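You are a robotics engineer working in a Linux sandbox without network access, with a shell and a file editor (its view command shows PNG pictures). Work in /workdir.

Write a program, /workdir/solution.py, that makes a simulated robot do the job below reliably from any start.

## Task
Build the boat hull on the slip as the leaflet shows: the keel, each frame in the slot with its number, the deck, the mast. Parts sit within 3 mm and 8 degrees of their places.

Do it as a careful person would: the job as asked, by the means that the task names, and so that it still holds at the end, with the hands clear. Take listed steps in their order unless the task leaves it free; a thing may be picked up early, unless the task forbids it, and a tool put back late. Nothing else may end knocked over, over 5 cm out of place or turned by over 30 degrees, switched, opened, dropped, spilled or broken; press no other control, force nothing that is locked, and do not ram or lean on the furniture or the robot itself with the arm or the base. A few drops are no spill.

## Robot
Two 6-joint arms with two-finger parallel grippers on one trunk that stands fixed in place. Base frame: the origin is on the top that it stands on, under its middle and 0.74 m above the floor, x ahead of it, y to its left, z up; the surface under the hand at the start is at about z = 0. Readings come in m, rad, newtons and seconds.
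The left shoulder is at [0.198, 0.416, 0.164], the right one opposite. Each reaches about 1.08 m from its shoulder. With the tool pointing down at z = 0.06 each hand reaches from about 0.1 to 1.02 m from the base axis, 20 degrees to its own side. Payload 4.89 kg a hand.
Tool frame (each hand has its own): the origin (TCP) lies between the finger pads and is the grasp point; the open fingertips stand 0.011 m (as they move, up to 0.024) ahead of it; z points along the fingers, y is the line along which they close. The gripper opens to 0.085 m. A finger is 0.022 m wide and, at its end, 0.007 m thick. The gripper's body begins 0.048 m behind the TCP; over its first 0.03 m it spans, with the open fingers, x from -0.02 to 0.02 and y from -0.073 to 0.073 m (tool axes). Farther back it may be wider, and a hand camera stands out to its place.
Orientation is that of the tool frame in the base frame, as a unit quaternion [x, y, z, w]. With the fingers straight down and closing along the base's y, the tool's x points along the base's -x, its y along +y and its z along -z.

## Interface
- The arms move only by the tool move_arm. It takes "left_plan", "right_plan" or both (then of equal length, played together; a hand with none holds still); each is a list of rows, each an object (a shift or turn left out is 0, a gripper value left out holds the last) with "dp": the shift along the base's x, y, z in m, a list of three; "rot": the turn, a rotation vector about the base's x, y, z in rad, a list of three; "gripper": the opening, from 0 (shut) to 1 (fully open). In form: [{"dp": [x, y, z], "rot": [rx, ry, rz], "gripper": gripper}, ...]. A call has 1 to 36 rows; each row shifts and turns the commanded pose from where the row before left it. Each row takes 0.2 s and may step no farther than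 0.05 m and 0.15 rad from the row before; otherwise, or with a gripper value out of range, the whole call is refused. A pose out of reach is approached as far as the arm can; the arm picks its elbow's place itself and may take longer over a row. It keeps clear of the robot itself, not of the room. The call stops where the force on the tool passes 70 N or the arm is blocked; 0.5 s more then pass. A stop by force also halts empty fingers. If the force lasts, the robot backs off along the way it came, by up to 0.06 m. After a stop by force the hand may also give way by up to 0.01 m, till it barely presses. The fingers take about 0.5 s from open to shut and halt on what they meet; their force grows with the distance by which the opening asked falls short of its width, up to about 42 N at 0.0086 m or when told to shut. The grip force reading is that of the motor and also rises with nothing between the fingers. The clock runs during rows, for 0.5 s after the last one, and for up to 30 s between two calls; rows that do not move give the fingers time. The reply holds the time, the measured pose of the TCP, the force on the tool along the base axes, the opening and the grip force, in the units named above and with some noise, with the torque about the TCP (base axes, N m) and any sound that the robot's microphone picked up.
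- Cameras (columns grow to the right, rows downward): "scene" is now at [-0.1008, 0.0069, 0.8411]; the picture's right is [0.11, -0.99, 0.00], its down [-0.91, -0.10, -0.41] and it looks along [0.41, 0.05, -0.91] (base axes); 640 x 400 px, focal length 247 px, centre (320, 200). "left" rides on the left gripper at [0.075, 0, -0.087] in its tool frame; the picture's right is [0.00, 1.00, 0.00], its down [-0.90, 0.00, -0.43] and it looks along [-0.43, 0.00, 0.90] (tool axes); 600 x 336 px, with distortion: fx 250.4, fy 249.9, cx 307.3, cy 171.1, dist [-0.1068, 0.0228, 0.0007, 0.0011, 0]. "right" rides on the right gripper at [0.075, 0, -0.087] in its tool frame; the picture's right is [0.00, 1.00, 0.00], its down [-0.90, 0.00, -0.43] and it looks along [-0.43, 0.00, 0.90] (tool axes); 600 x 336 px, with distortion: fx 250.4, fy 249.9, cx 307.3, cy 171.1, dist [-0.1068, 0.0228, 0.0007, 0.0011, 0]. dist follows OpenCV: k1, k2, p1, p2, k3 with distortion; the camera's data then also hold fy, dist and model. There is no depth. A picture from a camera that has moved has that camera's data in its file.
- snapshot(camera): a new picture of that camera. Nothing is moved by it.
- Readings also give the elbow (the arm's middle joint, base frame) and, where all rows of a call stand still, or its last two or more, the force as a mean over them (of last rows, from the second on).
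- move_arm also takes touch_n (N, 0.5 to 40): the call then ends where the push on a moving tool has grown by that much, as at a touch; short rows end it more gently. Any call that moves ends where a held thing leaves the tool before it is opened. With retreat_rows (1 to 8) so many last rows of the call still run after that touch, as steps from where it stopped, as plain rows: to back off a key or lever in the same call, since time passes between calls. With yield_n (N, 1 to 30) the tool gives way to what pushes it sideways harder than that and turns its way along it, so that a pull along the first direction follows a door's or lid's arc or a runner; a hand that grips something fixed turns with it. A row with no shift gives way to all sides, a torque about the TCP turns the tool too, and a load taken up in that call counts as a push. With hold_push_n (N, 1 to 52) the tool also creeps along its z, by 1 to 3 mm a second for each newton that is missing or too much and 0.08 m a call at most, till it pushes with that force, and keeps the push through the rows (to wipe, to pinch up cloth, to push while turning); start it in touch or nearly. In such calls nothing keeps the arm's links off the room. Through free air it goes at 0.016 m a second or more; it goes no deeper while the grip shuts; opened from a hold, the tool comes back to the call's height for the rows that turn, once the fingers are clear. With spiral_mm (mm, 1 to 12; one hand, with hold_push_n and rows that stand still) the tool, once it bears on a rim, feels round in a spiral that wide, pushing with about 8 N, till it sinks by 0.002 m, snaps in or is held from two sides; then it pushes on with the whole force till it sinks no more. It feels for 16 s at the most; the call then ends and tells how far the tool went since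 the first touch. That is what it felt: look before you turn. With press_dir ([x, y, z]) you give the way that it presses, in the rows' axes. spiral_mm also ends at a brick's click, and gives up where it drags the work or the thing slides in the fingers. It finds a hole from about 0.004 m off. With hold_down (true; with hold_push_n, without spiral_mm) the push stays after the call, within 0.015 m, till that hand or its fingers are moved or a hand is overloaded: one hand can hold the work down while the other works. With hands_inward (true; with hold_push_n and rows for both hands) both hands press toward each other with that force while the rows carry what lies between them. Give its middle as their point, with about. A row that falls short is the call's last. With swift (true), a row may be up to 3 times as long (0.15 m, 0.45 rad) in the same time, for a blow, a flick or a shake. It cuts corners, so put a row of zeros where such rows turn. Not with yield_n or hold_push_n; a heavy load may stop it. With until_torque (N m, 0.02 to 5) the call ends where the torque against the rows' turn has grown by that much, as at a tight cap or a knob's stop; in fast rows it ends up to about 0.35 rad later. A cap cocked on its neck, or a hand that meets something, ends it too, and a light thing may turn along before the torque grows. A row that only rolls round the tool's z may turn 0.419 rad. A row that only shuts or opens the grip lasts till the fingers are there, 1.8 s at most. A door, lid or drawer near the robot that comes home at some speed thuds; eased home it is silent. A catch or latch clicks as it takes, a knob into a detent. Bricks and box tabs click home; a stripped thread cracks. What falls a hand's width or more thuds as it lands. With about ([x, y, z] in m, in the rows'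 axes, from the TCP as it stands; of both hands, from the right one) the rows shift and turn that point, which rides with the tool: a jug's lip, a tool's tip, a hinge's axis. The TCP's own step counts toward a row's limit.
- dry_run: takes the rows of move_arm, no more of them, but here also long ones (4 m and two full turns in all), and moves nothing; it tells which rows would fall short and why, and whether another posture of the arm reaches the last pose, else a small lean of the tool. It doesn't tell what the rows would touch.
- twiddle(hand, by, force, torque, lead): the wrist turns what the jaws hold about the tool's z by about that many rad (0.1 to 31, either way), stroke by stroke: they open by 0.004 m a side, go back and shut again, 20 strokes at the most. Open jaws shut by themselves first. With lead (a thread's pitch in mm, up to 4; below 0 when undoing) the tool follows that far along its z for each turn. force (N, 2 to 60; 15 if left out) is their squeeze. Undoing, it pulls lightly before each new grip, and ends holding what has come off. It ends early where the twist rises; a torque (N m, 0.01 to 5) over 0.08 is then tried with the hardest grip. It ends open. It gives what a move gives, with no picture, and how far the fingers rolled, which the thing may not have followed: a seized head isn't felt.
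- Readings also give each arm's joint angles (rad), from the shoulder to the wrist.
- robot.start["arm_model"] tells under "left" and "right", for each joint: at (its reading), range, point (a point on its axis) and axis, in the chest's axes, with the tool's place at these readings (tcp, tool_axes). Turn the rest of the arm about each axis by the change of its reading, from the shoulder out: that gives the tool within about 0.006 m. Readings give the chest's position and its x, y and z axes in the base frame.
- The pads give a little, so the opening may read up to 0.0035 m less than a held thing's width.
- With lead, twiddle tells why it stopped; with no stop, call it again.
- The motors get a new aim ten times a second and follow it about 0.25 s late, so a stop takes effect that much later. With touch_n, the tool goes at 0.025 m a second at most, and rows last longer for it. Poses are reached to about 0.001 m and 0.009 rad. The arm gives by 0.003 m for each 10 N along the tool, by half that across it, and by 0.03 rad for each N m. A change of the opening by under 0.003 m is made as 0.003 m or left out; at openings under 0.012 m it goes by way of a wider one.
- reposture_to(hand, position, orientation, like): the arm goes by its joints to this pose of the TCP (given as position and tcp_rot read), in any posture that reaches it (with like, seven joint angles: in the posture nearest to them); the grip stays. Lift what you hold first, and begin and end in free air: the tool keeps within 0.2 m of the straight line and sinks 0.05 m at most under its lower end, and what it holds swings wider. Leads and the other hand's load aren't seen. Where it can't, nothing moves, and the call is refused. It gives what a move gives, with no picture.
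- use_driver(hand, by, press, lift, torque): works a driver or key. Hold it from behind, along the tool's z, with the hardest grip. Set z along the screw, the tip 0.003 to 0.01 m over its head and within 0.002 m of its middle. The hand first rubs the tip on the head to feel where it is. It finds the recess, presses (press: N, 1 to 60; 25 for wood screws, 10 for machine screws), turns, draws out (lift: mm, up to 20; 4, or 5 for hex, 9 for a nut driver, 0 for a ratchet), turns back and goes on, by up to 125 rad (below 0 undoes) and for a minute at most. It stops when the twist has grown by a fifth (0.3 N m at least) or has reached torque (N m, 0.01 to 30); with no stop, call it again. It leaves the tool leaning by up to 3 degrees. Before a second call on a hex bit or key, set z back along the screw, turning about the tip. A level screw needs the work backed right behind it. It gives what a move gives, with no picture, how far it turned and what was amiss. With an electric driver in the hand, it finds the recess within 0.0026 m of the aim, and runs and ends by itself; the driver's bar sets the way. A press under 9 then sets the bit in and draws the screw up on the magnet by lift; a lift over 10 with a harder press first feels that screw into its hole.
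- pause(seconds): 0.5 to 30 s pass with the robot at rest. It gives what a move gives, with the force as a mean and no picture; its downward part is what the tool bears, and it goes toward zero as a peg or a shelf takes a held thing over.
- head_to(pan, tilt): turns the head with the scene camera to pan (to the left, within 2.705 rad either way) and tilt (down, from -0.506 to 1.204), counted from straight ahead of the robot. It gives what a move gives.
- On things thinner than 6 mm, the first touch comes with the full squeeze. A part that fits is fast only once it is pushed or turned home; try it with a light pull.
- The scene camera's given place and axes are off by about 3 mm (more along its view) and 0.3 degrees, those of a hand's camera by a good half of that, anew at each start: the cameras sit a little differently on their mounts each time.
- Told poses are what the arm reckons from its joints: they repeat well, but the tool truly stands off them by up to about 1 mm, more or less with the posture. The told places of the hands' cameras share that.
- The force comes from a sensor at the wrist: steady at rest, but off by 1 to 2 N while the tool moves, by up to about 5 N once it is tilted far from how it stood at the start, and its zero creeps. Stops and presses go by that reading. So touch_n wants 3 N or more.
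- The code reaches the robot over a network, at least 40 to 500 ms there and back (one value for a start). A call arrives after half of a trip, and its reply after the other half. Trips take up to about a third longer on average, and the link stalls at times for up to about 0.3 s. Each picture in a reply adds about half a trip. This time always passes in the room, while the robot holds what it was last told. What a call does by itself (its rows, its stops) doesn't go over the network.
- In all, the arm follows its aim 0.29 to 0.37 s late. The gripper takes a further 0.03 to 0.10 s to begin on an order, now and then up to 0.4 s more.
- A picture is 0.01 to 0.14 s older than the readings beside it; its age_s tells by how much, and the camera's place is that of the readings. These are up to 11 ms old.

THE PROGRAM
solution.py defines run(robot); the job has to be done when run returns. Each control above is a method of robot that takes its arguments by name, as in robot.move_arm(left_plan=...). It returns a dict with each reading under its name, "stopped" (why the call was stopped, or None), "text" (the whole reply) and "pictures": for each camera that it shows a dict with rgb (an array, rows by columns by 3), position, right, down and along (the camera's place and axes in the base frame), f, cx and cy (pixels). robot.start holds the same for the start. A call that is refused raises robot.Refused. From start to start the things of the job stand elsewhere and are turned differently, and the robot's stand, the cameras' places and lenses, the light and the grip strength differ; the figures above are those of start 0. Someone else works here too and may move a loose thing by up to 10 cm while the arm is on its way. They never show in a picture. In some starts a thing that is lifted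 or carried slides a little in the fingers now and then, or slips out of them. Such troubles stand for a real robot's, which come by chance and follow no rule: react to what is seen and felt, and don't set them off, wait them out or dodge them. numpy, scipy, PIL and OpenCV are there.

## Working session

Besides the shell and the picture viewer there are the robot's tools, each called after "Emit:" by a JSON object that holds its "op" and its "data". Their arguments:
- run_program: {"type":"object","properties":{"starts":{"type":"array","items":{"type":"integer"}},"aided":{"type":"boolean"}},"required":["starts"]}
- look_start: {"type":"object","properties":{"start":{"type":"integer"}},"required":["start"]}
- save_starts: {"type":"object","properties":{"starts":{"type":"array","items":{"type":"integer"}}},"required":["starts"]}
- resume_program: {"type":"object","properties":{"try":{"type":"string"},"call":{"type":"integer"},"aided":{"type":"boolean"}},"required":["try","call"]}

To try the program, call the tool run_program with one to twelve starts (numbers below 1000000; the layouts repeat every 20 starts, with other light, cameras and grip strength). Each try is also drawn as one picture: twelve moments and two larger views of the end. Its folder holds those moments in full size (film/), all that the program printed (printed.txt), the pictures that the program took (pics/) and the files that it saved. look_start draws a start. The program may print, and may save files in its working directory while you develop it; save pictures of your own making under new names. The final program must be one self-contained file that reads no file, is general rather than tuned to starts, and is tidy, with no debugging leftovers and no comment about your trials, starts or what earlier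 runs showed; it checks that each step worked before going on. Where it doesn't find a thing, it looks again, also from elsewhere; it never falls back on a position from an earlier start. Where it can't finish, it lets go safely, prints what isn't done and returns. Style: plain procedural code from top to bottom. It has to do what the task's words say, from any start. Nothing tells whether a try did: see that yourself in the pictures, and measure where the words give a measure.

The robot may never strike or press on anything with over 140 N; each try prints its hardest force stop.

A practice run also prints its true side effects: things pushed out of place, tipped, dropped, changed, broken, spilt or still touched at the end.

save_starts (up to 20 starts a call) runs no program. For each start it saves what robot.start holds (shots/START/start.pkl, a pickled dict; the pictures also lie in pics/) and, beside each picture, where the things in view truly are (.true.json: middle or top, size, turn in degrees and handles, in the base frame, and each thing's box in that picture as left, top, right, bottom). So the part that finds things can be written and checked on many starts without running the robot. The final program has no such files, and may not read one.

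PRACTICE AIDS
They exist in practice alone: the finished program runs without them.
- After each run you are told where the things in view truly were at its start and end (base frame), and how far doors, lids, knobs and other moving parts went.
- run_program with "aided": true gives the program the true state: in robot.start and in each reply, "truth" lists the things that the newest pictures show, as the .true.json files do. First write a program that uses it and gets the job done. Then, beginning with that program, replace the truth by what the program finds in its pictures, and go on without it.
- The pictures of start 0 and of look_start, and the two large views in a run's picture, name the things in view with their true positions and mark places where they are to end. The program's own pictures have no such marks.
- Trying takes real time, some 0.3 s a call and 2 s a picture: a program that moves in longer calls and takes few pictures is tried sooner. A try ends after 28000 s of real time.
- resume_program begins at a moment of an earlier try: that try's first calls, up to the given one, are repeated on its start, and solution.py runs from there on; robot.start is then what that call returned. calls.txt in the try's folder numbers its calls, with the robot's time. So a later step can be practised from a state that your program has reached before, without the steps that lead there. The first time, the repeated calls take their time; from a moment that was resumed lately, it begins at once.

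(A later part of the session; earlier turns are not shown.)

```bash
cd /workdir && sed -n 331,800p src/e_job.py; cat dev/wrap.py dev/build.py dev/x3.py dev/sum.py dev/ed.py
```

```text
    """Goes on from the backed-off pose to the grip and shuts the fingers. Returns whether they hold the part."""
    arm, start = ARM[hand], ARM[hand]["tool"]
    follow(robot, hand, [start, backed(tool)], speed=0.5)
    slide(robot, hand, tool[:3, 3] - arm["tool"][:3, 3], touch_n=10)
    short = np.linalg.norm(tool[:3, 3] - arm["tool"][:3, 3])
    if short < 3 * MM:
        set_gap(robot, hand, 0)
        log("   shut on", arm["gap"], "for", grip["width"])
        if arm["gap"] > 2 * MM and -4 * MM < arm["gap"] - grip["width"] < 4 * MM:
            return True
        set_gap(robot, hand, grip["gap"])
    log("   missed, short", round(short, 4))
    slide(robot, hand, start[:3, 3] - arm["tool"][:3, 3])
    return False


def lift(robot, hand):
    """Raises the part straight up till it is clear of what was round it."""
    tool, others, load = ARM[hand]["tool"], obstacles(hand), load_of(hand)
    heights = np.arange(0.02, 0.13, 0.01)
    clear = (up for up in heights if clearance(hand, shifted(tool, up * UP), ARM[hand]["gap"], others, load) > 0.014)
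    return slide(robot, hand, next(clear, heights[-1]) * UP, speed=0.4)


def pick_up(robot, name):
    """Takes the part from where it is, after a last look from right over it. Returns whether that went well."""
    options, failed = ways_to_take(name), FAILED.get(name, 0)
    if name not in RIDES and (not options or failed % 3 == 2):
        drag_out(robot, name)
        options = []
    for hand, grip in options[min(failed, len(options) // 2):][:10]:
        tool = WHERE[name] @ grip["tool"]
        log("take", name, hand, "cost", round(grip["cost"], 2), np.round(tool[:3, 3], 3), np.round(tool[:3, 2], 2))
        park(robot, OTHER[hand])
        if not (travel(robot, hand, backed(tool), grip["gap"]) and in_reach(robot, hand, [ARM[hand]["tool"], tool])):
            continue
        if not (measure_lying(look(robot, hand), name) and close_in(robot, hand, WHERE[name] @ grip["tool"], grip)):
            break
        ARM[hand].update(part=name, hold=inv(grip["tool"]))
        PASSED[name] = 0
        RIDES.pop(name, None)
        del WHERE[name]
        return lift(robot, hand)
    FAILED[name] = failed + 1
    return False


def drag_out(robot, name):
    """Presses the shut fingertips on a part that lies where no grip can get it, and draws it into the open."""
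    for hand, tool, shift in itertools.islice(ways_to_drag(name), 6):
        log("drag", name, hand, np.round(tool[:3, 3], 3), np.round(tool[:3, 2], 2), np.round(shift, 3))
        park(robot, OTHER[hand])
        if travel(robot, hand, backed(tool), 0) and in_reach(robot, hand, [ARM[hand]["tool"], tool, shifted(tool, shift)]):
            slide(robot, hand, (BACK_OFF + 8 * MM) * tool[:3, 2], touch_n=4)
            slide(robot, hand, shift, speed=0.15, hold_push_n=7, press_dir=[0, 0, -1])
            slide(robot, hand, -BACK_OFF * tool[:3, 2])
            WHERE[name] = shifted(WHERE[name], shift)
            return


def let_go(robot, hand):
    """Opens the fingers a little and draws the hand back along them."""
    arm = ARM[hand]
    WHERE[arm["part"]] = arm["tool"] @ arm["hold"]
    arm["part"] = None
    set_gap(robot, hand, arm["gap"] + RELEASE)
    slide(robot, hand, -BACK_OFF * arm["tool"][:3, 2])


def meetings(giver, hold, grip):
    """Poses of the part at which both hands can hold it, with the two tools making a V, the easiest first."""
    taker = OTHER[giver]
    one, other = hold[2, :3], grip["tool"][:3, 2]
    down, across = unit(one + other), unit(other - one) * SIDE[giver]
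    upright = rigid(np.array([np.cross(across, -down), across, -down]), (0, 0, 0)) @ pose(*-grip["tool"][:3, 3])
    options = []
    for x, y, z, yaw, pitch, roll in itertools.product((0.34, 0.42), (0, 0.15, -0.15), (0.2, 0.27), (0, 0.5, -0.5, 1, -1),
                                                       (0, 0.4, -0.4), (0, 0.3, -0.3)):
        place = pose(x, y, z, yaw, pitch, roll) @ upright
        cost = strain(giver, place @ inv(hold))
        if cost < np.inf:
            cost += max(strain(taker, place @ grip["tool"]), strain(taker, backed(place @ grip["tool"])))
            options += [(cost + 4 * z + 0.2 * (abs(yaw) + abs(pitch) + abs(roll)), place)] if cost < np.inf else []
    return [place for _, place in sorted(options, key=lambda option: option[0])]


def hand_over(robot, giver):
    """Passes the part to the other hand, in a grip that can seat it. Returns whether it did."""
    taker, arm = OTHER[giver], ARM[giver]
    name, others = arm["part"], obstacles(giver, other_hand=False)
    park(robot, taker)
    for _, grip in second_grips(taker, name, arm["hold"], arm["gap"] + RELEASE, others)[:8]:
        clear = (place for place in meetings(giver, arm["hold"], grip)
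                 if clearance(giver, place @ inv(arm["hold"]), arm["gap"], others, load_of(giver)) > 0.025
                 and clearance(taker, backed(place @ grip["tool"]), grip["gap"], others) > 0.02)
        for place in itertools.islice(clear, 2):
            log("hand over", name, "cost", round(grip["cost"], 2), np.round(place[:3, 3], 3))
            if travel(robot, giver, place @ inv(arm["hold"])) and arm["part"]:
                tool = arm["tool"] @ arm["hold"] @ grip["tool"]
                if (travel(robot, taker, backed(tool), grip["gap"], margin=0.008)
                        and in_reach(robot, taker, [ARM[taker]["tool"], tool]) and measure_held(robot, giver, False)
                        and close_in(robot, taker, arm["tool"] @ arm["hold"] @ grip["tool"], grip)):
                    let_go(robot, giver)
                    del WHERE[name]
                    ARM[taker].update(part=name, hold=inv(grip["tool"]))
                    PASSED[name] += 1
                    park(robot, giver)
                    return True
            if not arm["part"]:
                return False
            park(robot, taker)
    return False


def put_down(robot, hand):
    """Lays the part on a free spot of the bench, or failing that on what is under it, and lets go."""
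    arm, others, load = ARM[hand], obstacles(hand), load_of(hand)
    drop = apply(arm["tool"], np.vstack([load, box_corners(hand_boxes(arm["gap"])) * MM]))[:, 2].min()
    spots = [shifted(arm["tool"], (x, y, 0.04 - drop)) for x in np.arange(-0.2, 0.21, 0.04) for y in np.arange(-0.4, 0.41, 0.04)]
    free = (spot for spot in sorted(spots, key=lambda spot: effort(arm["tool"], spot))
            if strain(hand, spot) < 0.5 and clearance(hand, shifted(spot, -0.02 * UP), arm["gap"], others, load) > 0.018)
    any(travel(robot, hand, spot) or not arm["part"] for spot in itertools.islice(free, 3))
    name = arm["part"]
    if name:
        slide(robot, hand, -arm["tool"][2, 3] * UP, touch_n=5)
    if arm["part"]:
        let_go(robot, hand)
        forget(name)


def line_up(robot, hand, turn, height):
    """Brings the part straight over its seat, measuring after each move. Returns whether it is there."""
    arm = ARM[hand]
    name = arm["part"]
    for step in range(6):
        wanted = shifted(seat_of(name, WHERE) @ turn, height * UP)
        error = untwist(inv(wanted) @ arm["tool"] @ arm["hold"])
        if name == "mast":
            wanted, error[5] = wanted @ pose(yaw=error[5]), 0
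        log("   line up", np.round(error[:3] / MM, 1), np.round(error[3:] / DEG, 2))
        level = np.linalg.norm(error[3:]) < (1 if name == "mast" or name in FRAMES else 0.5) * DEG
        if level and np.linalg.norm(error[:2]) < 0.5 * MM + 0.1 * MM * step and abs(error[2]) < 2 * MM:
            return True
        goal = wanted @ inv(arm["hold"])
        if level:
            goal = shifted(arm["tool"], wanted[:3, 3] - (arm["tool"] @ arm["hold"])[:3, 3])
        if not (follow(robot, hand, [arm["tool"], goal], speed=0.4) and measure_held(robot, hand)):
            return False
    return np.linalg.norm(error[:2]) < 1.5 * MM


def carry_over_seat(robot, hand):
    """Carries the part to above its seat. Returns the turn with which it is to sit there, or None."""
    arm = ARM[hand]
    name = arm["part"]
    park(robot, OTHER[hand])
    for _, turn in ways_to_seat(hand, name, arm["hold"], arm["gap"], obstacles(hand, other_hand=False))[:4]:
        tool = seat_of(name, WHERE) @ turn @ inv(arm["hold"])
        if travel(robot, hand, shifted(tool, (ENTRY[name] + HOVER) * UP)) and in_reach(robot, hand, [arm["tool"], tool]):
            return turn
        if not arm["part"]:
            break
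    return None


def height_over_seat(hand):
    arm = ARM[hand]
    return (arm["tool"] @ arm["hold"])[2, 3] - seat_of(arm["part"], WHERE)[2, 3]


def lower_in(robot, hand):
    """Lowers the part till it bears; where it catches, it feels round for the way in. Returns whether it went in."""
    arm = ARM[hand]
    name = arm["part"]
    firm = name in FRAMES and np.linalg.norm(apply(inv(arm["hold"]), (0, 0, 0.015))[:2]) < 8 * MM
    slide(robot, hand, -(height_over_seat(hand) + 2.5 * MM) * UP, touch_n=15 if firm else 8)
    log("   lowered to", arm["part"] and round(height_over_seat(hand) / MM, 1), "firm", firm)
    if arm["part"] and height_over_seat(hand) > ENGAGED[name]:
        play(robot, hand, [{}] * 3, hold_push_n=13 if firm else 9, spiral_mm=2, press_dir=[0, 0, -1])
        log("   spiral to", arm["part"] and round(height_over_seat(hand) / MM, 1))
        if arm["part"]:
            measure_held(robot, hand)
    return bool(arm["part"]) and height_over_seat(hand) < ENGAGED[name]


def draw_back(robot, hand):
    """Raises a part that did not go in. Where the hull seems to come along, both are set down again and let go."""
    arm = ARM[hand]
    name, rise = arm["part"], max(ENTRY[arm["part"]] + 6 * MM - height_over_seat(hand), 3 * MM)
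    if slide(robot, hand, rise * UP, speed=0.3) and not measure_held(robot, hand):
        slide(robot, hand, -rise * UP, touch_n=6)
        if arm["part"]:
            let_go(robot, hand)
            forget(name)


def put_in(robot, hand):
    """Puts the part into its seat and lets go, while the other hand watches; if need be, it watches from other sides."""
    arm, views = ARM[hand], []
    name = arm["part"]
    for _ in range(3):
        turn = carry_over_seat(robot, hand) if arm["part"] else None
        if turn is None:
            return
        seat = seat_of(name, WHERE)
        watching = look_at(robot, OTHER[hand], apply(seat, (0, 0, ENTRY[name] + 0.02)), views, arm["tool"][:3, 1], 0.6,
                           0.25 if name in FRAMES else 0.28, seat @ turn @ inv(arm["hold"]))
        views += watching
        if watching and not measure_held(robot, hand):
            find_base([look(robot, each) for each in HANDS], "slip")
        elif watching:
            for _ in range(2):
                if not (arm["part"] and line_up(robot, hand, turn, ENTRY[name] + 5 * MM)):
                    break
                if lower_in(robot, hand):
                    let_go(robot, hand)
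                    check_seated(robot, name, turn)
                elif arm["part"]:
                    draw_back(robot, hand)


def check_seated(robot, name, turn):
    """Looks with both hands, from where they are, at the part that was just let go, and at those built in before."""
    seat, spread = seat_of(name, WHERE) @ turn, spread_of(0.7, 0.8)
    guesses = [(seat, spread, (6,), 1), (shifted(seat, CATCH[name] * UP), spread, (6,), 0.8),
               (WHERE[name], 3 * spread, (12, 6), 0.75)]
    world, quality = weigh_guesses([look(robot, hand) for hand in HANDS], name, guesses, seat)
    log("   let go", quality and {key: np.round(value, 2).tolist() for key, value in quality.items()})
    if not world:
        forget(name)
        return
    WHERE.update(world)
    if seated(name, WHERE):
        RIDES[name] = "slip"
    for frame in FRAMES if name in FRAMES else ():
        if frame in quality and quality[frame][0] < 0.4 and quality[frame][1] > 100:
            forget(frame)


# ---------------------------------------------------------------- the job

def work_on(robot, name, step):
    """Does the next thing that brings this part nearer to its seat, wherever it is or has fallen to."""
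    hand = next((hand for hand in HANDS if ARM[hand]["part"]), None)
    log("==", name, "attempt", step, "hand", hand, "lost", list(LOST))
    if hand and ARM[hand]["part"] != name:
        put_down(robot, hand)
    elif hand:
        put_in(robot, hand)
        if ARM[hand]["part"] and (PASSED[name] > 1 or not hand_over(robot, hand)) and ARM[hand]["part"]:
            put_down(robot, hand)
    elif name in LOST:
        look_again(robot, step)
    elif seated(name, WHERE):
        RIDES[name] = "slip"
    elif not pick_up(robot, name) and name in WHERE:
        LOST[name] = middle_of(name, WHERE)[:3, 3]


def missing_parts():
    return [name for name in PARTS if RIDES.get(name) != "slip"]


def run(robot):
    note(robot.start)
    if not take_stock(robot):
        print("Not done: the slip, the rack and the board were not all found. Nothing was touched.")
        return
    steps = dict.fromkeys(PARTS, 0)
    while missing_parts() and steps[missing_parts()[0]] < 24:
        name = missing_parts()[0]
        work_on(robot, name, steps[name])
        steps[name] += 1
    for hand in HANDS:
        if ARM[hand]["part"]:
            put_down(robot, hand)
    for hand in HANDS:
        park(robot, hand)
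    print("Not done: %s." % ", ".join(missing_parts()) if missing_parts() else "The hull is built.")


# ======== development wrapper (not part of the final program)
import pickle, time, traceback
_LOG = open("log.txt", "w"); _S = {"t": 0, "n": 0, "truth": {}, "calls": 0}
_TN={'building slip':('slip',25,0),'boat keel':('keel',42.5,0),'bow frame':('frame 1',30,0),'fore frame':('frame 2',30,0),'midship frame':('frame 3',30,0),'aft frame':('frame 4',30,0),'stern frame':('frame 5',30,0),'boat deck':('deck',12.5,0),'boat mast':('mast',91,0),'frame rack board':('rack',16,0),'keel and deck board':('board',17,90)}
def log(*a): print("%6.1f #%d p%d" % (_S["t"], _S["calls"], _S["n"]), *a, file=_LOG, flush=True)
def off(name, world, rel=False):
    T = _S["truth"]
    if name not in T or name not in world: return ""
    d = (middle_of(name, world)[:3, 3] - T[name]["centre"]) * 1000
    s = "off(%.1f %.1f %.1f tilt %.0f/%s)" % (*d, np.degrees(np.arccos(np.clip(world[name][2, 2], -1, 1))), T[name]["tilt"])
    if rel and SEAT[name][0] in T:
        b = SEAT[name][0]; s += " rel(%.1f %.1f %.1f)" % tuple(d - (middle_of(b, world)[:3, 3] - T[b]["centre"]) * 1000)
    return s
class _Proxy:
    def __init__(self, robot): self.r = robot; self.start = robot.start; self.Refused = robot.Refused; self.seen(robot.start)
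    def seen(self, r):
        _S["t"] = r.get("t", _S["t"])
        held = [a["part"] for a in ARM.values()]
        for t in r.get("truth") or []:
            if t["name"] in _TN:
                k = _TN[t["name"]][0]; o = _S["truth"].get(k)
                if o and k not in held and (np.linalg.norm(np.subtract(o["centre"], t["centre"])) > 0.0025 or abs(o["yaw"] - t["yaw"]) % 358 > 1):
                    log("MOVED", k, o["centre"], o["yaw"], "->", t["centre"], t["yaw"], t["tilt"])
                _S["truth"][k] = t
    def __getattr__(self, name):
        def call(**kw):
            if name == "move_arm": kw = _inject(self.r, kw)
            r = getattr(self.r, name)(**kw); _S["calls"] += 1; self.seen(r)
            if r.get("stopped"): log("STOP", r["stopped"][:110], [r.get(h + "_wrist_force") for h in HANDS if h + "_plan" in kw])
            if r.get("heard"): log("HEARD", r["heard"])
            if "leant" in r["text"] or name == "move_arm" and "short" in r["text"]: log("TEXT", [l for l in r["text"].split("\n") if "leant" in l or "short" in l])
            if name == "snapshot":
                _S["n"] += 1
                pickle.dump({"pic": r["pictures"][kw["camera"]], "camera": kw["camera"], "ARM": ARM, "WHERE": WHERE, "MOUNT": MOUNT, "RIDES": RIDES, "ROOM": ROOM, "LOST": LOST, "truth": _S["truth"]}, open("v%03d.pkl" % _S["n"], "wb"))
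            return r
        return call
def _inject(robot, kw):
    """Fault injection: opens the fingers part way through a carry."""
    for hand in HANDS:
        rows, part = kw.get(hand + "_plan"), ARM[hand]["part"]
        if rows and part and _DROPS.get(part) and len(rows) >= _DROPS[part][0][1] and "touch_n" not in kw:
            share = _DROPS[part].pop(0)[0]; cut = max(1, int(share * len(rows)))
            log("INJECT drop", part, share)
            robot.move_arm(**{hand + "_plan": rows[:cut - 1] + [dict(rows[cut - 1], gripper=min(1, ARM[hand]["gap"] / 0.085 + 0.25))]})
            return {hand + "_plan": [{"gripper": 0}]}
    return kw
_run = run
def run(robot):
    t0 = time.process_time()
    _setup(robot)
    try: _run(_Proxy(robot))
    except Exception: log(traceback.format_exc()); print("CRASH", traceback.format_exc()[-300:])
    log("END cpu %.0f" % (time.process_time() - t0))
_DROPS = {}
def _setup(robot): pass
import sys,glob,re
src=''.join(open(f).read() for f in sorted(glob.glob('/workdir/src/[a-e]_*.py')))
if sys.argv[1]=='final':
    src=''.join(l for l in src.splitlines(True) if not re.match(r'\s*log\(',l))
else:
    src+=open('/workdir/dev/wrap.py').read()
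    for f in sys.argv[2:]: src+=open(f).read()
open('/workdir/solution.py','w').write(src);compile(src,'s','exec');print(len(src.splitlines()),'lines')

def _setup(robot):
    rng=np.random.default_rng(int(abs(robot.start["pictures"]["scene"]["rgb"].astype(int).sum()))%100000)
    for part in _WHICH: _DROPS[part]=[(rng.uniform(0.1,1.0),7)]
def _run(robot):
    note(robot.start)
    if not take_stock(robot): return print("no stock")
    for name in PARTS:
        for step in range(14):
            if RIDES.get(name)=="slip": break
            work_on(robot,name,step)
        else:
            print("FAILED",name)
            if name in("keel","deck"): break
            for hand in HANDS:
                if ARM[hand]["part"]: put_down(robot,hand)
            LOST.pop(name,None)
    for hand in HANDS: park(robot,hand)
    print("missing",missing_parts())
_WHICH=PARTS
import os,sys,re,glob
for r in sys.argv[1:]:
  for run in sorted(glob.glob(f'/workdir/runs/{r}*')):
    L=open(run+'/log.txt').read().split('\n')
    n=lambda k:sum(k in l for l in L)
    print('##',run.split('/')[-1],L[-2].strip(),'| dry',n(' dry '),'noway',n('no way'),'lineups',n('line up'),'|',open(run+'/printed.txt').read().strip().replace('\n',' / ')[:300])
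    last='';shown=0;lastmv=None
    for l in L:
        m=re.search(r'== (.*) attempt (\d+)',l)
        s=None
        if m and int(m[2])>=2: s=l
        elif any(k in l for k in('MOVED','HEARD','missed','hand over','TEXT','Error','INJECT','refused')): s=l
        elif 'STOP' in l and 'changed by as much' not in l: s=l
        elif 'spiral to' in l: s=last+l[l.find('spiral'):]
        elif 'drag' in l or 'let go None' in l or l.endswith('None') and ' held ' in l: s=l
        elif 'seat error' in l and 'let go' in last:
            e=[float(x) for x in re.findall(r'-?\d+\.\d*',l.split('[',1)[1])]
            if max(map(abs,e[:3]))>2.7 or e[6]>3.2: s=l
        if s and 'MOVED' in s:
            k=s.split()[1]
            if k==lastmv: s=None
            lastmv=k
        if s:
            shown+=1
            if shown<=int(os.environ.get('N',14)): print('  ',re.sub(r' +',' ',s)[:140])
        if 'STOP' not in l: last=l
def sub(f,a,b,n=1):
    p='/workdir/src/'+f;s=open(p).read();assert s.count(a)>=1,(f,a);assert n!=1 or s.count(a)==1,(f,a,s.count(a));open(p,'w').write(s.replace(a,b))
def func(f,name,text):
    import re
    p='/workdir/src/'+f;s=open(p).read();m=re.search(r'^def %s\(.*?(?=\n\n\n|\n*\Z)'%name,s,re.S|re.M);assert m,name
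    open(p,'w').write(s[:m.start()]+text.strip('\n')+s[m.end():])
```

```bash
cd /workdir && sed -n 85,135p src/b_vision.py; cat dev/b1.py; ls runs
```

```text
            label[y0:y1, x0:x1][nearer] = first[name] + face
    return {"depth": depth, "face": label, "first": first, "normal": np.vstack(normals),
            "level": np.concatenate(levels), "solid": np.concatenate(solids), "wood": np.concatenate(wood)}


# ---------------------------------------------------------------- fitting models to the pictures' edges

STEP = 0.5  # pixels between two readings across an edge


def visible_edges(view, drawing, name, place):
    """Points along the thing's visible edges (camera frame), the way out across each, and which part wood from none."""
    shape, relative = SHAPE[name], inv(eye(view)) @ place
    normals = shape["normal"] @ relative[:3, :3].T
    front = (dot(normals, apply(relative, shape["corner"])) < 0)[shape["meeting"]]
    sharp = dot(*normals[shape["meeting"].T]) < 0.8
    ends = apply(relative, shape["edges"])
    run = np.diff(pixels(view, ends), axis=1)[:, 0]
    wanted = np.where(front.all(1), sharp, front.any(1)) & (ends[..., 2].min(1) > 0.02)
    counts = np.where(wanted, np.minimum(np.linalg.norm(run, axis=1) / 3 + 0.3, 100), 0).astype(int)
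    edge = np.repeat(np.arange(len(ends)), counts)
    share = (np.arange(len(edge)) - np.repeat(np.cumsum(counts) - counts, counts) + 0.5) / counts[edge]
    points = ends[edge, 0] + share[:, None] * (ends[edge, 1] - ends[edge, 0])
    out = unit(run[edge, ::-1] * (-1, 1)) * np.where(front[edge, :1], 1, -1)
    pair = np.where(front[edge, :1], shape["meeting"][edge], shape["meeting"][edge, ::-1]) + drawing["first"][name]
    at, z = pixels(view, points), points[:, 2]
    inner, outer, beyond = (read(drawing["face"], at + far * out, FINE) for far in (-1.2, 1.2, 3.5))
    inner_z, outer_z = (read(drawing["depth"], at + far * out, FINE) for far in (-1.2, 1.2))
    own = (drawing["solid"][inner] == drawing["solid"][pair[:, 0]]) & (np.abs(inner_z - z) < 0.08 * z)
    apart = np.abs(dot(drawing["normal"][outer], points) - drawing["level"][outer]) > 1.5 * MM
    apart |= dot(drawing["normal"][inner], drawing["normal"][outer]) < 0.8
    outline = own & apart & (outer_z > 0.985 * z) & (outer != inner)
    crease = (inner == pair[:, 0]) & (outer == pair[:, 1])
    keep = np.where(front[edge].all(1), crease, outline) & (z > view["nearest"])
    keep &= read(view["valid"], at + 4 * out) & read(view["valid"], at - 4 * out)
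    border = drawing["wood"][inner] & ~drawing["wood"][outer] & ~drawing["wood"][beyond]
    return points[keep], out[keep], border[keep]


def across_edges(view, at, out, border, reach):
    """The contrast across each edge at offsets up to reach, and how well each offset would suit the model."""
    offsets = np.arange(-reach - 3, reach + 3.1, STEP)
    colour, wood = 0, 0
    for aside in (-1, 0, 1):
        xy = (at[:, None] + offsets[:, None] * out[:, None] + aside * out[:, None, ::-1] * (1, -1)).astype(np.float32)
        colour = colour + cv2.remap(view["rgb"], xy, None, cv2.INTER_CUBIC, borderMode=cv2.BORDER_REPLICATE) / 3
        wood = wood + cv2.remap(view["wood"], xy, None, cv2.INTER_LINEAR, borderMode=cv2.BORDER_REPLICATE) / 3
    slope = np.linalg.norm(colour[:, 8:-4] - colour[:, 4:-8], axis=2)
    contrast = slope / (np.linalg.norm(colour[:, 6:-6], axis=2) + 60)
    strength = contrast ** 2 / (contrast ** 2 + 0.09 ** 2)
    fall = (wood[:, :-12] + wood[:, 2:-10] - wood[:, 12:] - wood[:, 10:-2]) / 2
# benchmark of measure_held on a run's pictures
exec(open('/workdir/dev/lib.py').read())
def log(*a): pass
def off(*a): return ""
import re
np.set_printoptions(precision=1,suppress=True,linewidth=200)
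def restore(run,n):
    d=load(f'{run}/v{n:03d}.pkl')
    for a,b in((ARM,'ARM'),(WHERE,'WHERE'),(ROOM,'ROOM'),(MOUNT,'MOUNT'),(RIDES,'RIDES'),(LOST,'LOST')): a.clear();a.update(d[b])
    v=develop(d['pic'],d['camera'],{h:(a['tool'],a['gap']) for h,a in ARM.items()});v['truth']=d['truth'];return v
def offs(name,w,T): return (middle_of(name,w)[:3,3]-T[name]['centre'])*1000
if __name__=='__main__':
  run=sys.argv[1];ps=[int(x) for x in sys.argv[2:]]
  for n in ps:
    views=[restore(run,n-1),restore(run,n)];T=views[1]['truth']
    hand=[h for h in HANDS if ARM[h]['part']][0];arm=ARM[hand];name=arm['part'];hold=arm['hold']
    for k in range(3):
        t0=time.time()
        arm['hold']=twist(RANDOM.normal(size=6)*IN_HAND*0.7*(k>0))@hold
        w,q=fit(views,known_world(),[([name],arm['tool'],IN_HAND)]+hull_bodies(),(14,6))
        b=SEAT[name][0]
        print(n,name,'q %.2f/%d base %.2f/%d'%(*q[name],*q[b]),offs(name,w,T),offs(b,w,T),'%.1fs'%(time.time()-t0))
002_start3
003_start17
004_start19
005_start19
006_start0
006_start19
006_start5
006_start8
007_start0
008_start0
009_start8
010_start0
010_start19
010_start5
010_start8
011_start19
012_start0
012_start13
012_start5
013_start0
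014_start0
014_start1
014_start2
014_start3
014_start4
014_start6
```

View /workdir/start0/pics/000_scene.png

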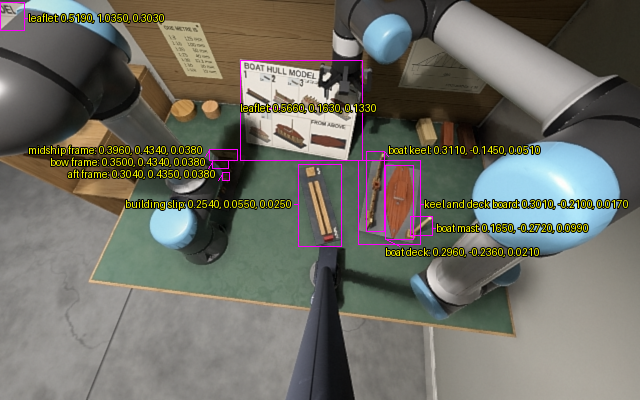

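```bash
cd /workdir && grep -n "no way" runs/014*/log.txt | cut -c1-170; cat dev/lib.py; grep -n " dry " runs/014*/log.txt | cut -c1-260 | head -20
```

```text
runs/014_start0/log.txt:23:  52.7 #38 p9 no way left [0.28  0.426 0.185] start room 0.030 goal room 0.030
runs/014_start0/log.txt:76: 191.5 #128 p37 no way right [0.235 0.048 0.227] start room 0.030 goal room 0.019
runs/014_start0/log.txt:77: 191.5 #128 p37 no way right [0.204 0.037 0.265] start room 0.030 goal room 0.030
runs/014_start0/log.txt:78: 191.5 #128 p37 no way right [0.222 0.044 0.336] start room 0.030 goal room 0.030
runs/014_start0/log.txt:79: 199.0 #131 p37 no way right [0.235 0.048 0.227] start room 0.030 goal room 0.019
runs/014_start0/log.txt:80: 199.0 #131 p37 no way right [0.204 0.037 0.265] start room 0.030 goal room 0.030
runs/014_start0/log.txt:81: 199.0 #131 p37 no way right [0.222 0.044 0.336] start room 0.030 goal room 0.030
runs/014_start0/log.txt:82: 206.7 #134 p37 no way right [0.235 0.048 0.227] start room 0.030 goal room 0.019
runs/014_start0/log.txt:83: 206.7 #134 p37 no way right [0.204 0.037 0.265] start room 0.030 goal room 0.030
runs/014_start0/log.txt:84: 206.7 #134 p37 no way right [0.222 0.044 0.336] start room 0.030 goal room 0.030
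runs/014_start0/log.txt:125: 314.0 #202 p62 no way right [0.236 0.045 0.227] start room 0.030 goal room 0.022
runs/014_start0/log.txt:126: 314.0 #202 p62 no way right [0.205 0.034 0.265] start room 0.030 goal room 0.030
runs/014_start0/log.txt:127: 314.0 #202 p62 no way right [0.223 0.04  0.336] start room 0.030 goal room 0.030
runs/014_start0/log.txt:128: 321.5 #205 p62 no way right [0.236 0.045 0.227] start room 0.030 goal room 0.022
runs/014_start0/log.txt:129: 321.5 #205 p62 no way right [0.205 0.034 0.265] start room 0.030 goal room 0.030
runs/014_start0/log.txt:130: 321.5 #205 p62 no way right [0.223 0.04  0.336] start room 0.030 goal room 0.030
runs/014_start0/log.txt:131: 328.8 #208 p62 no way right [0.236 0.045 0.227] start room 0.030 goal room 0.022
runs/014_start0/log.txt:132: 328.8 #208 p62 no way right [0.205 0.034 0.265] start room 0.030 goal room 0.030
runs/014_start0/log.txt:133: 328.8 #208 p62 no way right [0.223 0.04  0.336] start room 0.030 goal room 0.030
runs/014_start0/log.txt:177: 433.4 #275 p81 no way right [0.236 0.045 0.227] start room 0.030 goal room 0.022
runs/014_start0/log.txt:178: 433.4 #275 p81 no way right [0.205 0.034 0.265] start room 0.030 goal room 0.030
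runs/014_start0/log.txt:179: 433.4 #275 p81 no way right [0.223 0.04  0.336] start room 0.030 goal room 0.030
runs/014_start0/log.txt:180: 440.1 #278 p81 no way right [0.236 0.045 0.227] start room 0.030 goal room 0.022
runs/014_start0/log.txt:181: 440.1 #278 p81 no way right [0.205 0.034 0.265] start room 0.030 goal room 0.030
runs/014_start0/log.txt:182: 440.1 #278 p81 no way right [0.223 0.04  0.336] start room 0.030 goal room 0.030
runs/014_start0/log.txt:183: 446.6 #281 p81 no way right [0.236 0.045 0.227] start room 0.030 goal room 0.022
runs/014_start0/log.txt:184: 446.6 #281 p81 no way right [0.205 0.034 0.265] start room 0.030 goal room 0.030
runs/014_start0/log.txt:185: 446.6 #281 p81 no way right [0.223 0.04  0.336] start room 0.030 goal room 0.030
runs/014_start0/log.txt:219: 548.3 #348 p100 no way right [0.236 0.045 0.227] start room 0.030 goal room 0.022
runs/014_start0/log.txt:220: 548.3 #348 p100 no way right [0.205 0.034 0.265] start room 0.030 goal room 0.030
runs/014_start0/log.txt:221: 548.3 #348 p100 no way right [0.223 0.04  0.336] start room 0.030 goal room 0.030
runs/014_start0/log.txt:222: 555.8 #351 p100 no way right [0.236 0.045 0.227] start room 0.030 goal room 0.022
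runs/014_start0/log.txt:223: 555.8 #351 p100 no way right [0.205 0.034 0.265] start room 0.030 goal room 0.030
runs/014_start0/log.txt:224: 555.8 #351 p100 no way right [0.223 0.04  0.336] start room 0.030 goal room 0.030
runs/014_start0/log.txt:225: 562.9 #354 p100 no way right [0.236 0.045 0.227] start room 0.030 goal room 0.022
runs/014_start0/log.txt:226: 562.9 #354 p100 no way right [0.205 0.034 0.265] start room 0.030 goal room 0.030
runs/014_start0/log.txt:227: 562.9 #354 p100 no way right [0.223 0.04  0.336] start room 0.030 goal room 0.030
runs/014_start0/log.txt:260: 664.6 #421 p119 no way right [0.236 0.045 0.227] start room 0.030 goal room 0.022
runs/014_start0/log.txt:261: 664.6 #421 p119 no way right [0.205 0.034 0.265] start room 0.030 goal room 0.030
runs/014_start0/log.txt:262: 664.6 #421 p119 no way right [0.223 0.04  0.336] start room 0.030 goal room 0.030
runs/014_start0/log.txt:263: 671.9 #424 p119 no way right [0.236 0.045 0.227] start room 0.030 goal room 0.022
runs/014_start0/log.txt:264: 671.9 #424 p119 no way right [0.205 0.034 0.265] start room 0.030 goal room 0.030
runs/014_start0/log.txt:265: 671.9 #424 p119 no way right [0.223 0.04  0.336] start room 0.030 goal room 0.030
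runs/014_start0/log.txt:266: 678.1 #427 p119 no way right [0.236 0.045 0.227] start room 0.030 goal room 0.023
runs/014_start0/log.txt:267: 678.1 #427 p119 no way right [0.205 0.034 0.265] start room 0.030 goal room 0.030
runs/014_start0/log.txt:268: 678.1 #427 p119 no way right [0.236 0.018 0.336] start room 0.030 goal room 0.018
runs/014_start0/log.txt:269: 678.1 #427 p119 no way right [0.223 0.04  0.336] start room 0.030 goal room 0.030
runs/014_start0/log.txt:302: 783.0 #494 p138 no way right [0.236 0.045 0.227] start room 0.030 goal room 0.021
runs/014_start0/log.txt:303: 783.0 #494 p138 no way right [0.205 0.034 0.265] start room 0.030 goal room 0.030
runs/014_start0/log.txt:304: 783.0 #494 p138 no way right [0.223 0.04  0.336] start room 0.030 goal room 0.030
runs/014_start0/log.txt:305: 790.7 #497 p138 no way right [0.236 0.045 0.227] start room 0.030 goal room 0.022
runs/014_start0/log.txt:306: 790.7 #497 p138 no way right [0.205 0.034 0.265] start room 0.030 goal room 0.030
runs/014_start0/log.txt:307: 790.7 #497 p138 no way right [0.223 0.04  0.336] start room 0.030 goal room 0.030
runs/014_start0/log.txt:308: 798.1 #500 p138 no way right [0.236 0.045 0.227] start room 0.030 goal room 0.023
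runs/014_start0/log.txt:309: 798.1 #500 p138 no way right [0.205 0.034 0.265] start room 0.030 goal room 0.030
runs/014_start0/log.txt:310: 798.1 #500 p138 no way right [0.223 0.04  0.336] start room 0.030 goal room 0.030
runs/014_start1/log.txt:232: 607.2 #387 p161 no way left [0.162 0.028 0.249] start room 0.030 goal room 0.030
runs/014_start1/log.txt:259: 686.2 #425 p184 no way left [0.4  0.36 0.33] start room 0.026 goal room 0.030
runs/014_start1/log.txt:260: 686.2 #425 p184 no way left [0.4  0.3  0.33] start room 0.026 goal room 0.030
runs/014_start1/log.txt:261: 686.2 #425 p184 no way left [0.42 0.24 0.35] start room 0.026 goal room 0.030
runs/014_start1/log.txt:262: 686.2 #425 p184 no way left [0.45 0.18 0.36] start room 0.026 goal room 0.027
runs/014_start2/log.txt:170: 566.7 #309 p114 no way left [0.222 0.061 0.274] start room 0.030 goal room 0.018
runs/014_start2/log.txt:198: 667.0 #355 p139 no way left [0.187 0.059 0.312] start room 0.030 goal room 0.030
runs/014_start2/log.txt:199: 667.0 #355 p139 no way left [0.194 0.021 0.312] start room 0.030 goal room 0.030
runs/014_start3/log.txt:118: 268.1 #203 p74 no way right [ 0.4  -0.36  0.33] start room 0.024 goal room 0.030
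runs/014_start3/log.txt:122: 291.5 #218 p75 no way right [ 0.142 -0.072  0.208] start room 0.030 goal room 0.026
runs/014_start6/log.txt:219: 594.2 #369 p151 no way left [0.4  0.36 0.33] start room 0.030 goal room 0.030
runs/014_start6/log.txt:220: 594.2 #369 p151 no way left [0.4  0.3  0.33] start room 0.030 goal room 0.030
runs/014_start6/log.txt:221: 594.2 #369 p151 no way left [0.42 0.24 0.35] start room 0.030 goal room 0.030
runs/014_start6/log.txt:222: 594.2 #369 p151 no way left [0.45 0.18 0.36] start room 0.030 goal room 0.024
runs/014_start6/log.txt:223: 605.7 #372 p151 no way left [ 0.413 -0.031  0.249] start room 0.030 goal room 0.021
runs/014_start6/log.txt:224: 605.7 #372 p151 no way left [0.462 0.009 0.277] start room 0.030 goal room 0.030
runs/014_start6/log.txt:225: 605.7 #372 p151 no way left [0.452 0.064 0.277] start room 0.030 goal room 0.030
runs/014_start6/log.txt:226: 605.7 #372 p151 no way left [0.424 0.112 0.277] start room 0.030 goal room 0.030
runs/014_start6/log.txt:275: 769.5 #461 p193 no way right [0.223 0.008 0.274] start room 0.030 goal room 0.030
runs/014_start6/log.txt:276: 769.5 #461 p193 no way right [0.243 0.008 0.334] start room 0.030 goal room 0.019
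runs/014_start6/log.txt:277: 769.5 #461 p193 no way right [0.221 0.039 0.387] start room 0.030 goal room 0.025
runs/014_start6/log.txt:278: 769.5 #461 p193 no way right [0.216 0.008 0.387] start room 0.030 goal room 0.025
runs/014_start6/log.txt:301: 853.8 #498 p212 no way right [0.246 0.03  0.334] start room 0.030 goal room 0.025
runs/014_start6/log.txt:302: 853.8 #498 p212 no way right [0.223 0.009 0.274] start room 0.030 goal room 0.030
runs/014_start6/log.txt:303: 853.8 #498 p212 no way right [0.243 0.009 0.334] start room 0.030 goal room 0.030
runs/014_start6/log.txt:304: 853.8 #498 p212 no way right [0.216 0.009 0.387] start room 0.030 goal room 0.024
runs/014_start6/log.txt:305: 853.8 #498 p212 no way right [0.19  0.009 0.312] start room 0.030 goal room 0.030
runs/014_start6/log.txt:306: 853.8 #498 p212 no way right [ 0.193 -0.031  0.249] start room 0.030 goal room 0.030
import sys,glob,json,time,pickle,os;sys.path.insert(0,'/workdir/dev')
for _f in sorted(glob.glob('/workdir/src/[a-e]_*.py')): exec(compile(open(_f).read(),_f,'exec'))
def load(f): return pickle.load(open(f,'rb'))
TN={'building slip':('slip',25,0),'boat keel':('keel',42.5,0),'bow frame':('frame 1',30,0),'fore frame':('frame 2',30,0),'midship frame':('frame 3',30,0),'aft frame':('frame 4',30,0),'stern frame':('frame 5',30,0),'boat deck':('deck',12.5,0),'boat mast':('mast',91,0),'frame rack board':('rack',16,0),'keel and deck board':('board',17,90)}
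def true_world(things,maxtilt=2):
    return {TN[t['name']][0]:pose(*t['centre'],(t['yaw']+TN[t['name']][2])*DEG)@pose(0,0,-TN[t['name']][1]*MM) for t in things if t['name'] in TN and t['tilt']<=maxtilt}
def start_views(s):
    st=load(f'/workdir/shots/{s}/start.pkl');things=[]
    for c in('scene','left','right'): things+=json.load(open(f'/workdir/shots/{s}/pics/000_{c}.true.json'))['things']
    hands={h:(rigid(Rotation.from_quat(st[h+'_tcp_rot']).as_matrix(),st[h+'_position']),st[h+'_finger_gap']) for h in HANDS}
    return {c:develop(st['pictures'][c],c,hands) for c in('scene','left','right')},true_world(things)
def old_view(f,cam):
    p=load(f);v=develop(p,cam,{cam:(rigid(p['tcp'][1],p['tcp'][0]),p.get('gap',0.085))});v['truth']=p['truth'];return v
def gam(rgb): return (255*(rgb[:,:,::-1]/255)**0.7).astype(np.uint8)
def grid(ims,cols):
    ims=list(ims)
    while len(ims)%cols: ims.append(np.zeros_like(ims[0]))
    return np.vstack([np.hstack(ims[i:i+cols]) for i in range(0,len(ims),cols)])
def overlay(v,world,names=None,sc=1.5):
    im=cv2.resize(gam(v['rgb']),None,fx=sc,fy=sc,interpolation=cv2.INTER_CUBIC);d=draw(v,world)
    for n in names or world:
        P,o,b=visible_edges(v,d,n,world[n])
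        for p,bb in zip(pixels(v,P),b): cv2.circle(im,tuple(map(int,(p+.5)*sc*16-8)),10,(255,0,0) if bb else (255,255,0),-1,cv2.LINE_AA,4)
    return im
def err(name,a,b):
    d=min((untwist(inv(b@pose(*SHAPE[name]['middle']))@a@t@pose(*SHAPE[name]['middle'])) for t in likenesses(name)),key=lambda d:np.linalg.norm(d[3:]))
    return '[%5.1f %5.1f %5.1f |%5.1f %5.1f %5.1f]'%(*d[:3]*1000,*d[3:]/DEG)
runs/014_start0/log.txt:17:  52.7 #33 p9 dry left [0.28  0.426 0.185] left hand would fall short: row 18, 19 (row 18: the arm would meet the robot's body; short by 0.002 m and 0.157 rad; no clear posture reaches the last pose from here; it does with the tool t
runs/014_start0/log.txt:18:  52.7 #34 p9 dry left [0.28  0.426 0.185] left hand would fall short: row 18, 19 (row 18: the arm would meet the robot's body; short by 0.003 m and 0.209 rad; no clear posture reaches the last pose from here; it does with the tool t
runs/014_start0/log.txt:19:  52.7 #35 p9 dry left [0.28  0.426 0.185] left hand would fall short: row 16, 17, 18, 19 (row 16: the arm would meet the robot's body; short by 0.001 m and 0.14 rad; no clear posture reaches the last pose from here; it does with the
runs/014_start0/log.txt:20:  52.7 #36 p9 dry left [0.28  0.426 0.185] left hand would fall short: row 19 (row 19: the arm would meet the robot's body; short by 0.004 m and 0.035 rad; no clear posture reaches the last pose from here; it does with the tool turne
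runs/014_start0/log.txt:21:  52.7 #37 p9 dry left [0.28  0.426 0.185] left hand would fall short: row 17, 18, 19 (row 17: the arm would meet the robot's body; short by 0.001 m and 0.087 rad; no clear posture reaches the last pose from here; it does with the to
runs/014_start0/log.txt:22:  52.7 #38 p9 dry left [0.28  0.426 0.185] left hand would fall short: row 16, 17, 18, 19 (row 16: the arm would meet the robot's body; short by 0.004 m and 0.157 rad; no clear posture reaches the last pose from here; it does with th
runs/014_start2/log.txt:234: 804.7 #422 p169 dry left [0.4  0.36 0.33] left hand would fall short: row 1, 2 (row 1: the arm would meet the robot's body; short by 0.019 m and 0.052 rad; another posture of the arm reaches the last pose)
runs/014_start6/log.txt:218: 594.2 #369 p151 dry left [0.4  0.36 0.33] left hand would fall short: row 5, 6 (row 5: the arm would meet the robot's body; short by 0.045 m and 0.175 rad; another posture of the arm reaches the last pose)
```

```bash
cd /workdir && sed -n 68,100p runs/014_start0/log.txt | cut -c1-150; sed -n 245,264p runs/014_start1/log.txt | cut -c1-150; sed -n 208,226p runs/014_start6/log.txt | cut -c1-150
```

```text
 173.4 #115 p36    seat error frame 1 [-1.2 -0.6  0. ] [-0.4  2.  -0.1] proud 0.9
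 173.4 #115 p36 == frame 2 attempt 0 hand None lost []
 173.4 #115 p36    seat error frame 2 [372.8 -53.  -22. ] [ -0.    0.3 -21.1] proud -21.8
 173.4 #115 p36 takes 23 options 21
 173.4 #115 p36 take frame 2 left cost 1.34 [0.212 0.395 0.068] [ 0.01  0.72 -0.7 ]
 181.1 #121 p37    before grip [0.87, 82.0] [0.92, 358.97] off(0.6 -0.1 0.1 tilt 0/0)
 186.4 #124 p37    shut on 0.0059 for 0.006
 188.1 #125 p37 == frame 2 attempt 1 hand left lost []
 191.5 #128 p37 no way right [0.235 0.048 0.227] start room 0.030 goal room 0.019
 191.5 #128 p37 no way right [0.204 0.037 0.265] start room 0.030 goal room 0.030
 191.5 #128 p37 no way right [0.222 0.044 0.336] start room 0.030 goal room 0.030
 199.0 #131 p37 no way right [0.235 0.048 0.227] start room 0.030 goal room 0.019
 199.0 #131 p37 no way right [0.204 0.037 0.265] start room 0.030 goal room 0.030
 199.0 #131 p37 no way right [0.222 0.044 0.336] start room 0.030 goal room 0.030
 206.7 #134 p37 no way right [0.235 0.048 0.227] start room 0.030 goal room 0.019
 206.7 #134 p37 no way right [0.204 0.037 0.265] start room 0.030 goal room 0.030
 206.7 #134 p37 no way right [0.222 0.044 0.336] start room 0.030 goal room 0.030
 206.7 #134 p37 hand over frame 2 cost 0.52 [0.34  0.02  0.135]
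 223.8 #141 p39    held frame 2 [1.06, 139.0] False off(-0.1 3.8 -1.3 tilt 13/15) slid [-3.9 -0.1  0.6]
 229.5 #144 p39    shut on 0.0059 for 0.006
 236.3 #148 p39 == frame 2 attempt 2 hand right lost []
 243.7 #156 p42    held frame 2 [0.92, 174.0] [0.9, 535.25] off(-0.8 -0.0 1.1 tilt 1/1) rel(-1.0 0.1 1.1) slid [ 1.5 -0.3 -4.1]
 243.7 #156 p42    line up [-3.2  0.5 23.7] [0.84 0.09 0.33]
 246.0 #159 p44    held frame 2 [0.89, 154.0] [0.93, 600.43] off(-0.3 1.7 2.2 tilt 4/1) rel(-1.0 1.9 2.1) slid [ 0.5  0.3 -1. ]
 246.0 #159 p44    line up [ 3.4 -0.8  0.8] [-0.09 -3.58  0.07]
 248.2 #162 p46    held frame 2 [0.83, 158.0] [0.92, 583.19] off(0.4 0.4 4.5 tilt 3/2) rel(-0.1 0.6 4.5) slid [-1.3  0.1 -2.5]
 248.2 #162 p46    line up [-3.6 -0.6  3.1] [-0.18  3.43 -0.19]
 250.4 #165 p48    held frame 2 [0.89, 157.0] [0.91, 571.66] off(-0.5 1.7 2.8 tilt 1/1) rel(-0.8 2.1 2.8) slid [-1.2 -0.2  2. ]
 250.4 #165 p48    line up [ 1.5 -0.2 -1.7] [-0.19  1.03 -0.72]
 252.6 #168 p50    held frame 2 [0.89, 157.0] [0.92, 589.43] off(0.1 0.5 3.0 tilt 2/2) rel(0.0 1.0 3.0) slid [ 1.3 -0.2 -0.6]
 252.6 #168 p50    line up [-0.8 -0.9  0.6] [-0.32 -1.2  -0.37]
 254.4 #171 p52    held frame 2 [0.9, 158.0] [0.91, 555.3] off(0.4 1.7 1.5 tilt 2/2) rel(0.1 2.2 1.5) slid [-1.7 -0.1  1.8]
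 254.4 #171 p52    line up [-0.2  0.4 -0.9] [0.18 2.71 0.12]
 650.4 #408 p174    held mast [0.7, 99.0] [0.89, 201.39] off(1.8 -0.0 6.9 tilt 1/0) rel(1.1 0.7 6.6) slid [ 0.1 -0.1  0.1]
 650.4 #408 p174    line up [0.7 0.1 4.1] [-0.61 -1.45  0.  ]
 653.1 #411 p176    held mast [0.71, 105.0] [0.87, 192.01] off(1.5 -0.1 8.0 tilt 0/1) rel(0.7 0.5 7.7) slid [ 0.9 -0.1 -1.2]
 653.1 #411 p176    line up [0.6 0.3 1.2] [-0.01 -0.4   0.  ]
 655.7 #414 p178    held mast [0.72, 98.0] [0.88, 193.96] off(1.8 -0.3 7.4 tilt 0/1) rel(1.1 0.4 7.1) slid [-0.5  0.1  0.4]
 655.7 #414 p178    line up [ 0.8 -0.5 -0.4] [-0.25 -0.41  0.  ]
 658.2 #417 p180    held mast [0.72, 98.0] [0.88, 190.2] off(1.5 -0.3 7.0 tilt 0/1) rel(0.1 -0.1 6.7) slid [-0.4 -0.1  0.5]
 658.2 #417 p180    line up [-0.8  0.1 -0.8] [-0.21  0.1   0.  ]
 660.9 #420 p182    held mast [0.72, 104.0] [0.87, 191.33] off(1.4 -0.4 7.4 tilt 0/1) rel(0.7 0.3 7.1) slid [ 0.7 -0.  -0.1]
 660.9 #420 p182    line up [0.3 0.4 0.6] [ 0.1  -0.34  0.  ]
 665.4 #421 p182 STOP stopped in row 5 (right hand): the force on the tool changed by as much as was asked; the commanded pose now l [[-1.3, -0.9, 1.2
 665.4 #421 p182    spiral from 6.0 centred True
 682.9 #424 p184    held mast [0.67, 85.0] [0.89, 209.57] off(1.7 0.1 7.4 tilt 1/0) rel(0.6 -0.0 7.1) slid [ 0.7  0.1 -1.5]
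 682.9 #424 p184    seat error mast [0.1 0.6 6.6] [-1.8  0.7 -0. ] proud 6.8
 686.2 #425 p184 no way left [0.4  0.36 0.33] start room 0.026 goal room 0.030
 686.2 #425 p184 no way left [0.4  0.3  0.33] start room 0.026 goal room 0.030
 686.2 #425 p184 no way left [0.42 0.24 0.35] start room 0.026 goal room 0.030
 686.2 #425 p184 no way left [0.45 0.18 0.36] start room 0.026 goal room 0.027
 686.2 #425 p184 hand over mast cost 2.02 [0.338 0.15  0.102]
 708.2 #432 p186    held mast [0.83, 134.0] False off(-0.7 0.2 6.1 tilt 13/13) slid [0.5 0.4 1.6]
 565.0 #357 p145    held mast [0.75, 164.0] [0.91, 208.83] off(-3.7 1.6 -20.0 tilt 1/2) rel(-3.4 0.5 -20.3) slid [ 1.1  0.  -2. ]
 565.0 #357 p145    line up [-0.8  0.4  2.3] [0.3  0.49 0.  ]
 567.5 #360 p147    held mast [0.75, 168.0] [0.9, 204.61] off(-4.3 1.4 -17.7 tilt 1/2) rel(-4.1 0.5 -17.9) slid [ 1.   0.2 -1.9]
 567.5 #360 p147    line up [-1.2  0.7  2.6] [0.45 0.99 0.  ]
 570.0 #363 p149    held mast [0.75, 168.0] [0.91, 211.06] off(-5.0 1.5 -17.8 tilt 1/3) rel(-4.6 0.4 -18.1) slid [-0.   0.1  0. ]
 570.0 #363 p149    line up [-0.6  0.4 -0.6] [0.35 0.26 0.  ]
 573.7 #364 p149 STOP stopped in row 3 (right hand): the force on the tool changed by as much as was asked; the commanded pose now l [[0.1, 0.5, 0.4]]
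 573.7 #364 p149    spiral from 29.1 centred True
 591.1 #367 p151    held mast [0.73, 149.0] [0.92, 233.82] off(-5.6 1.2 -20.5 tilt 2/3) rel(-4.5 0.0 -20.8) slid [-0.9 -0.   1.9]
 591.1 #367 p151    seat error mast [ 0.9 -0.  26.7] [ 1.4 -1.1 -0. ] proud 26.9
 594.2 #369 p151 dry left [0.4  0.36 0.33] left hand would fall short: row 5, 6 (row 5: the arm would meet the robot's body; short by 0.045 m and 0.17
 594.2 #369 p151 no way left [0.4  0.36 0.33] start room 0.030 goal room 0.030
 594.2 #369 p151 no way left [0.4  0.3  0.33] start room 0.030 goal room 0.030
 594.2 #369 p151 no way left [0.42 0.24 0.35] start room 0.030 goal room 0.030
 594.2 #369 p151 no way left [0.45 0.18 0.36] start room 0.030 goal room 0.024
 605.7 #372 p151 no way left [ 0.413 -0.031  0.249] start room 0.030 goal room 0.021
 605.7 #372 p151 no way left [0.462 0.009 0.277] start room 0.030 goal room 0.030
 605.7 #372 p151 no way left [0.452 0.064 0.277] start room 0.030 goal room 0.030
 605.7 #372 p151 no way left [0.424 0.112 0.277] start room 0.030 goal room 0.030
```

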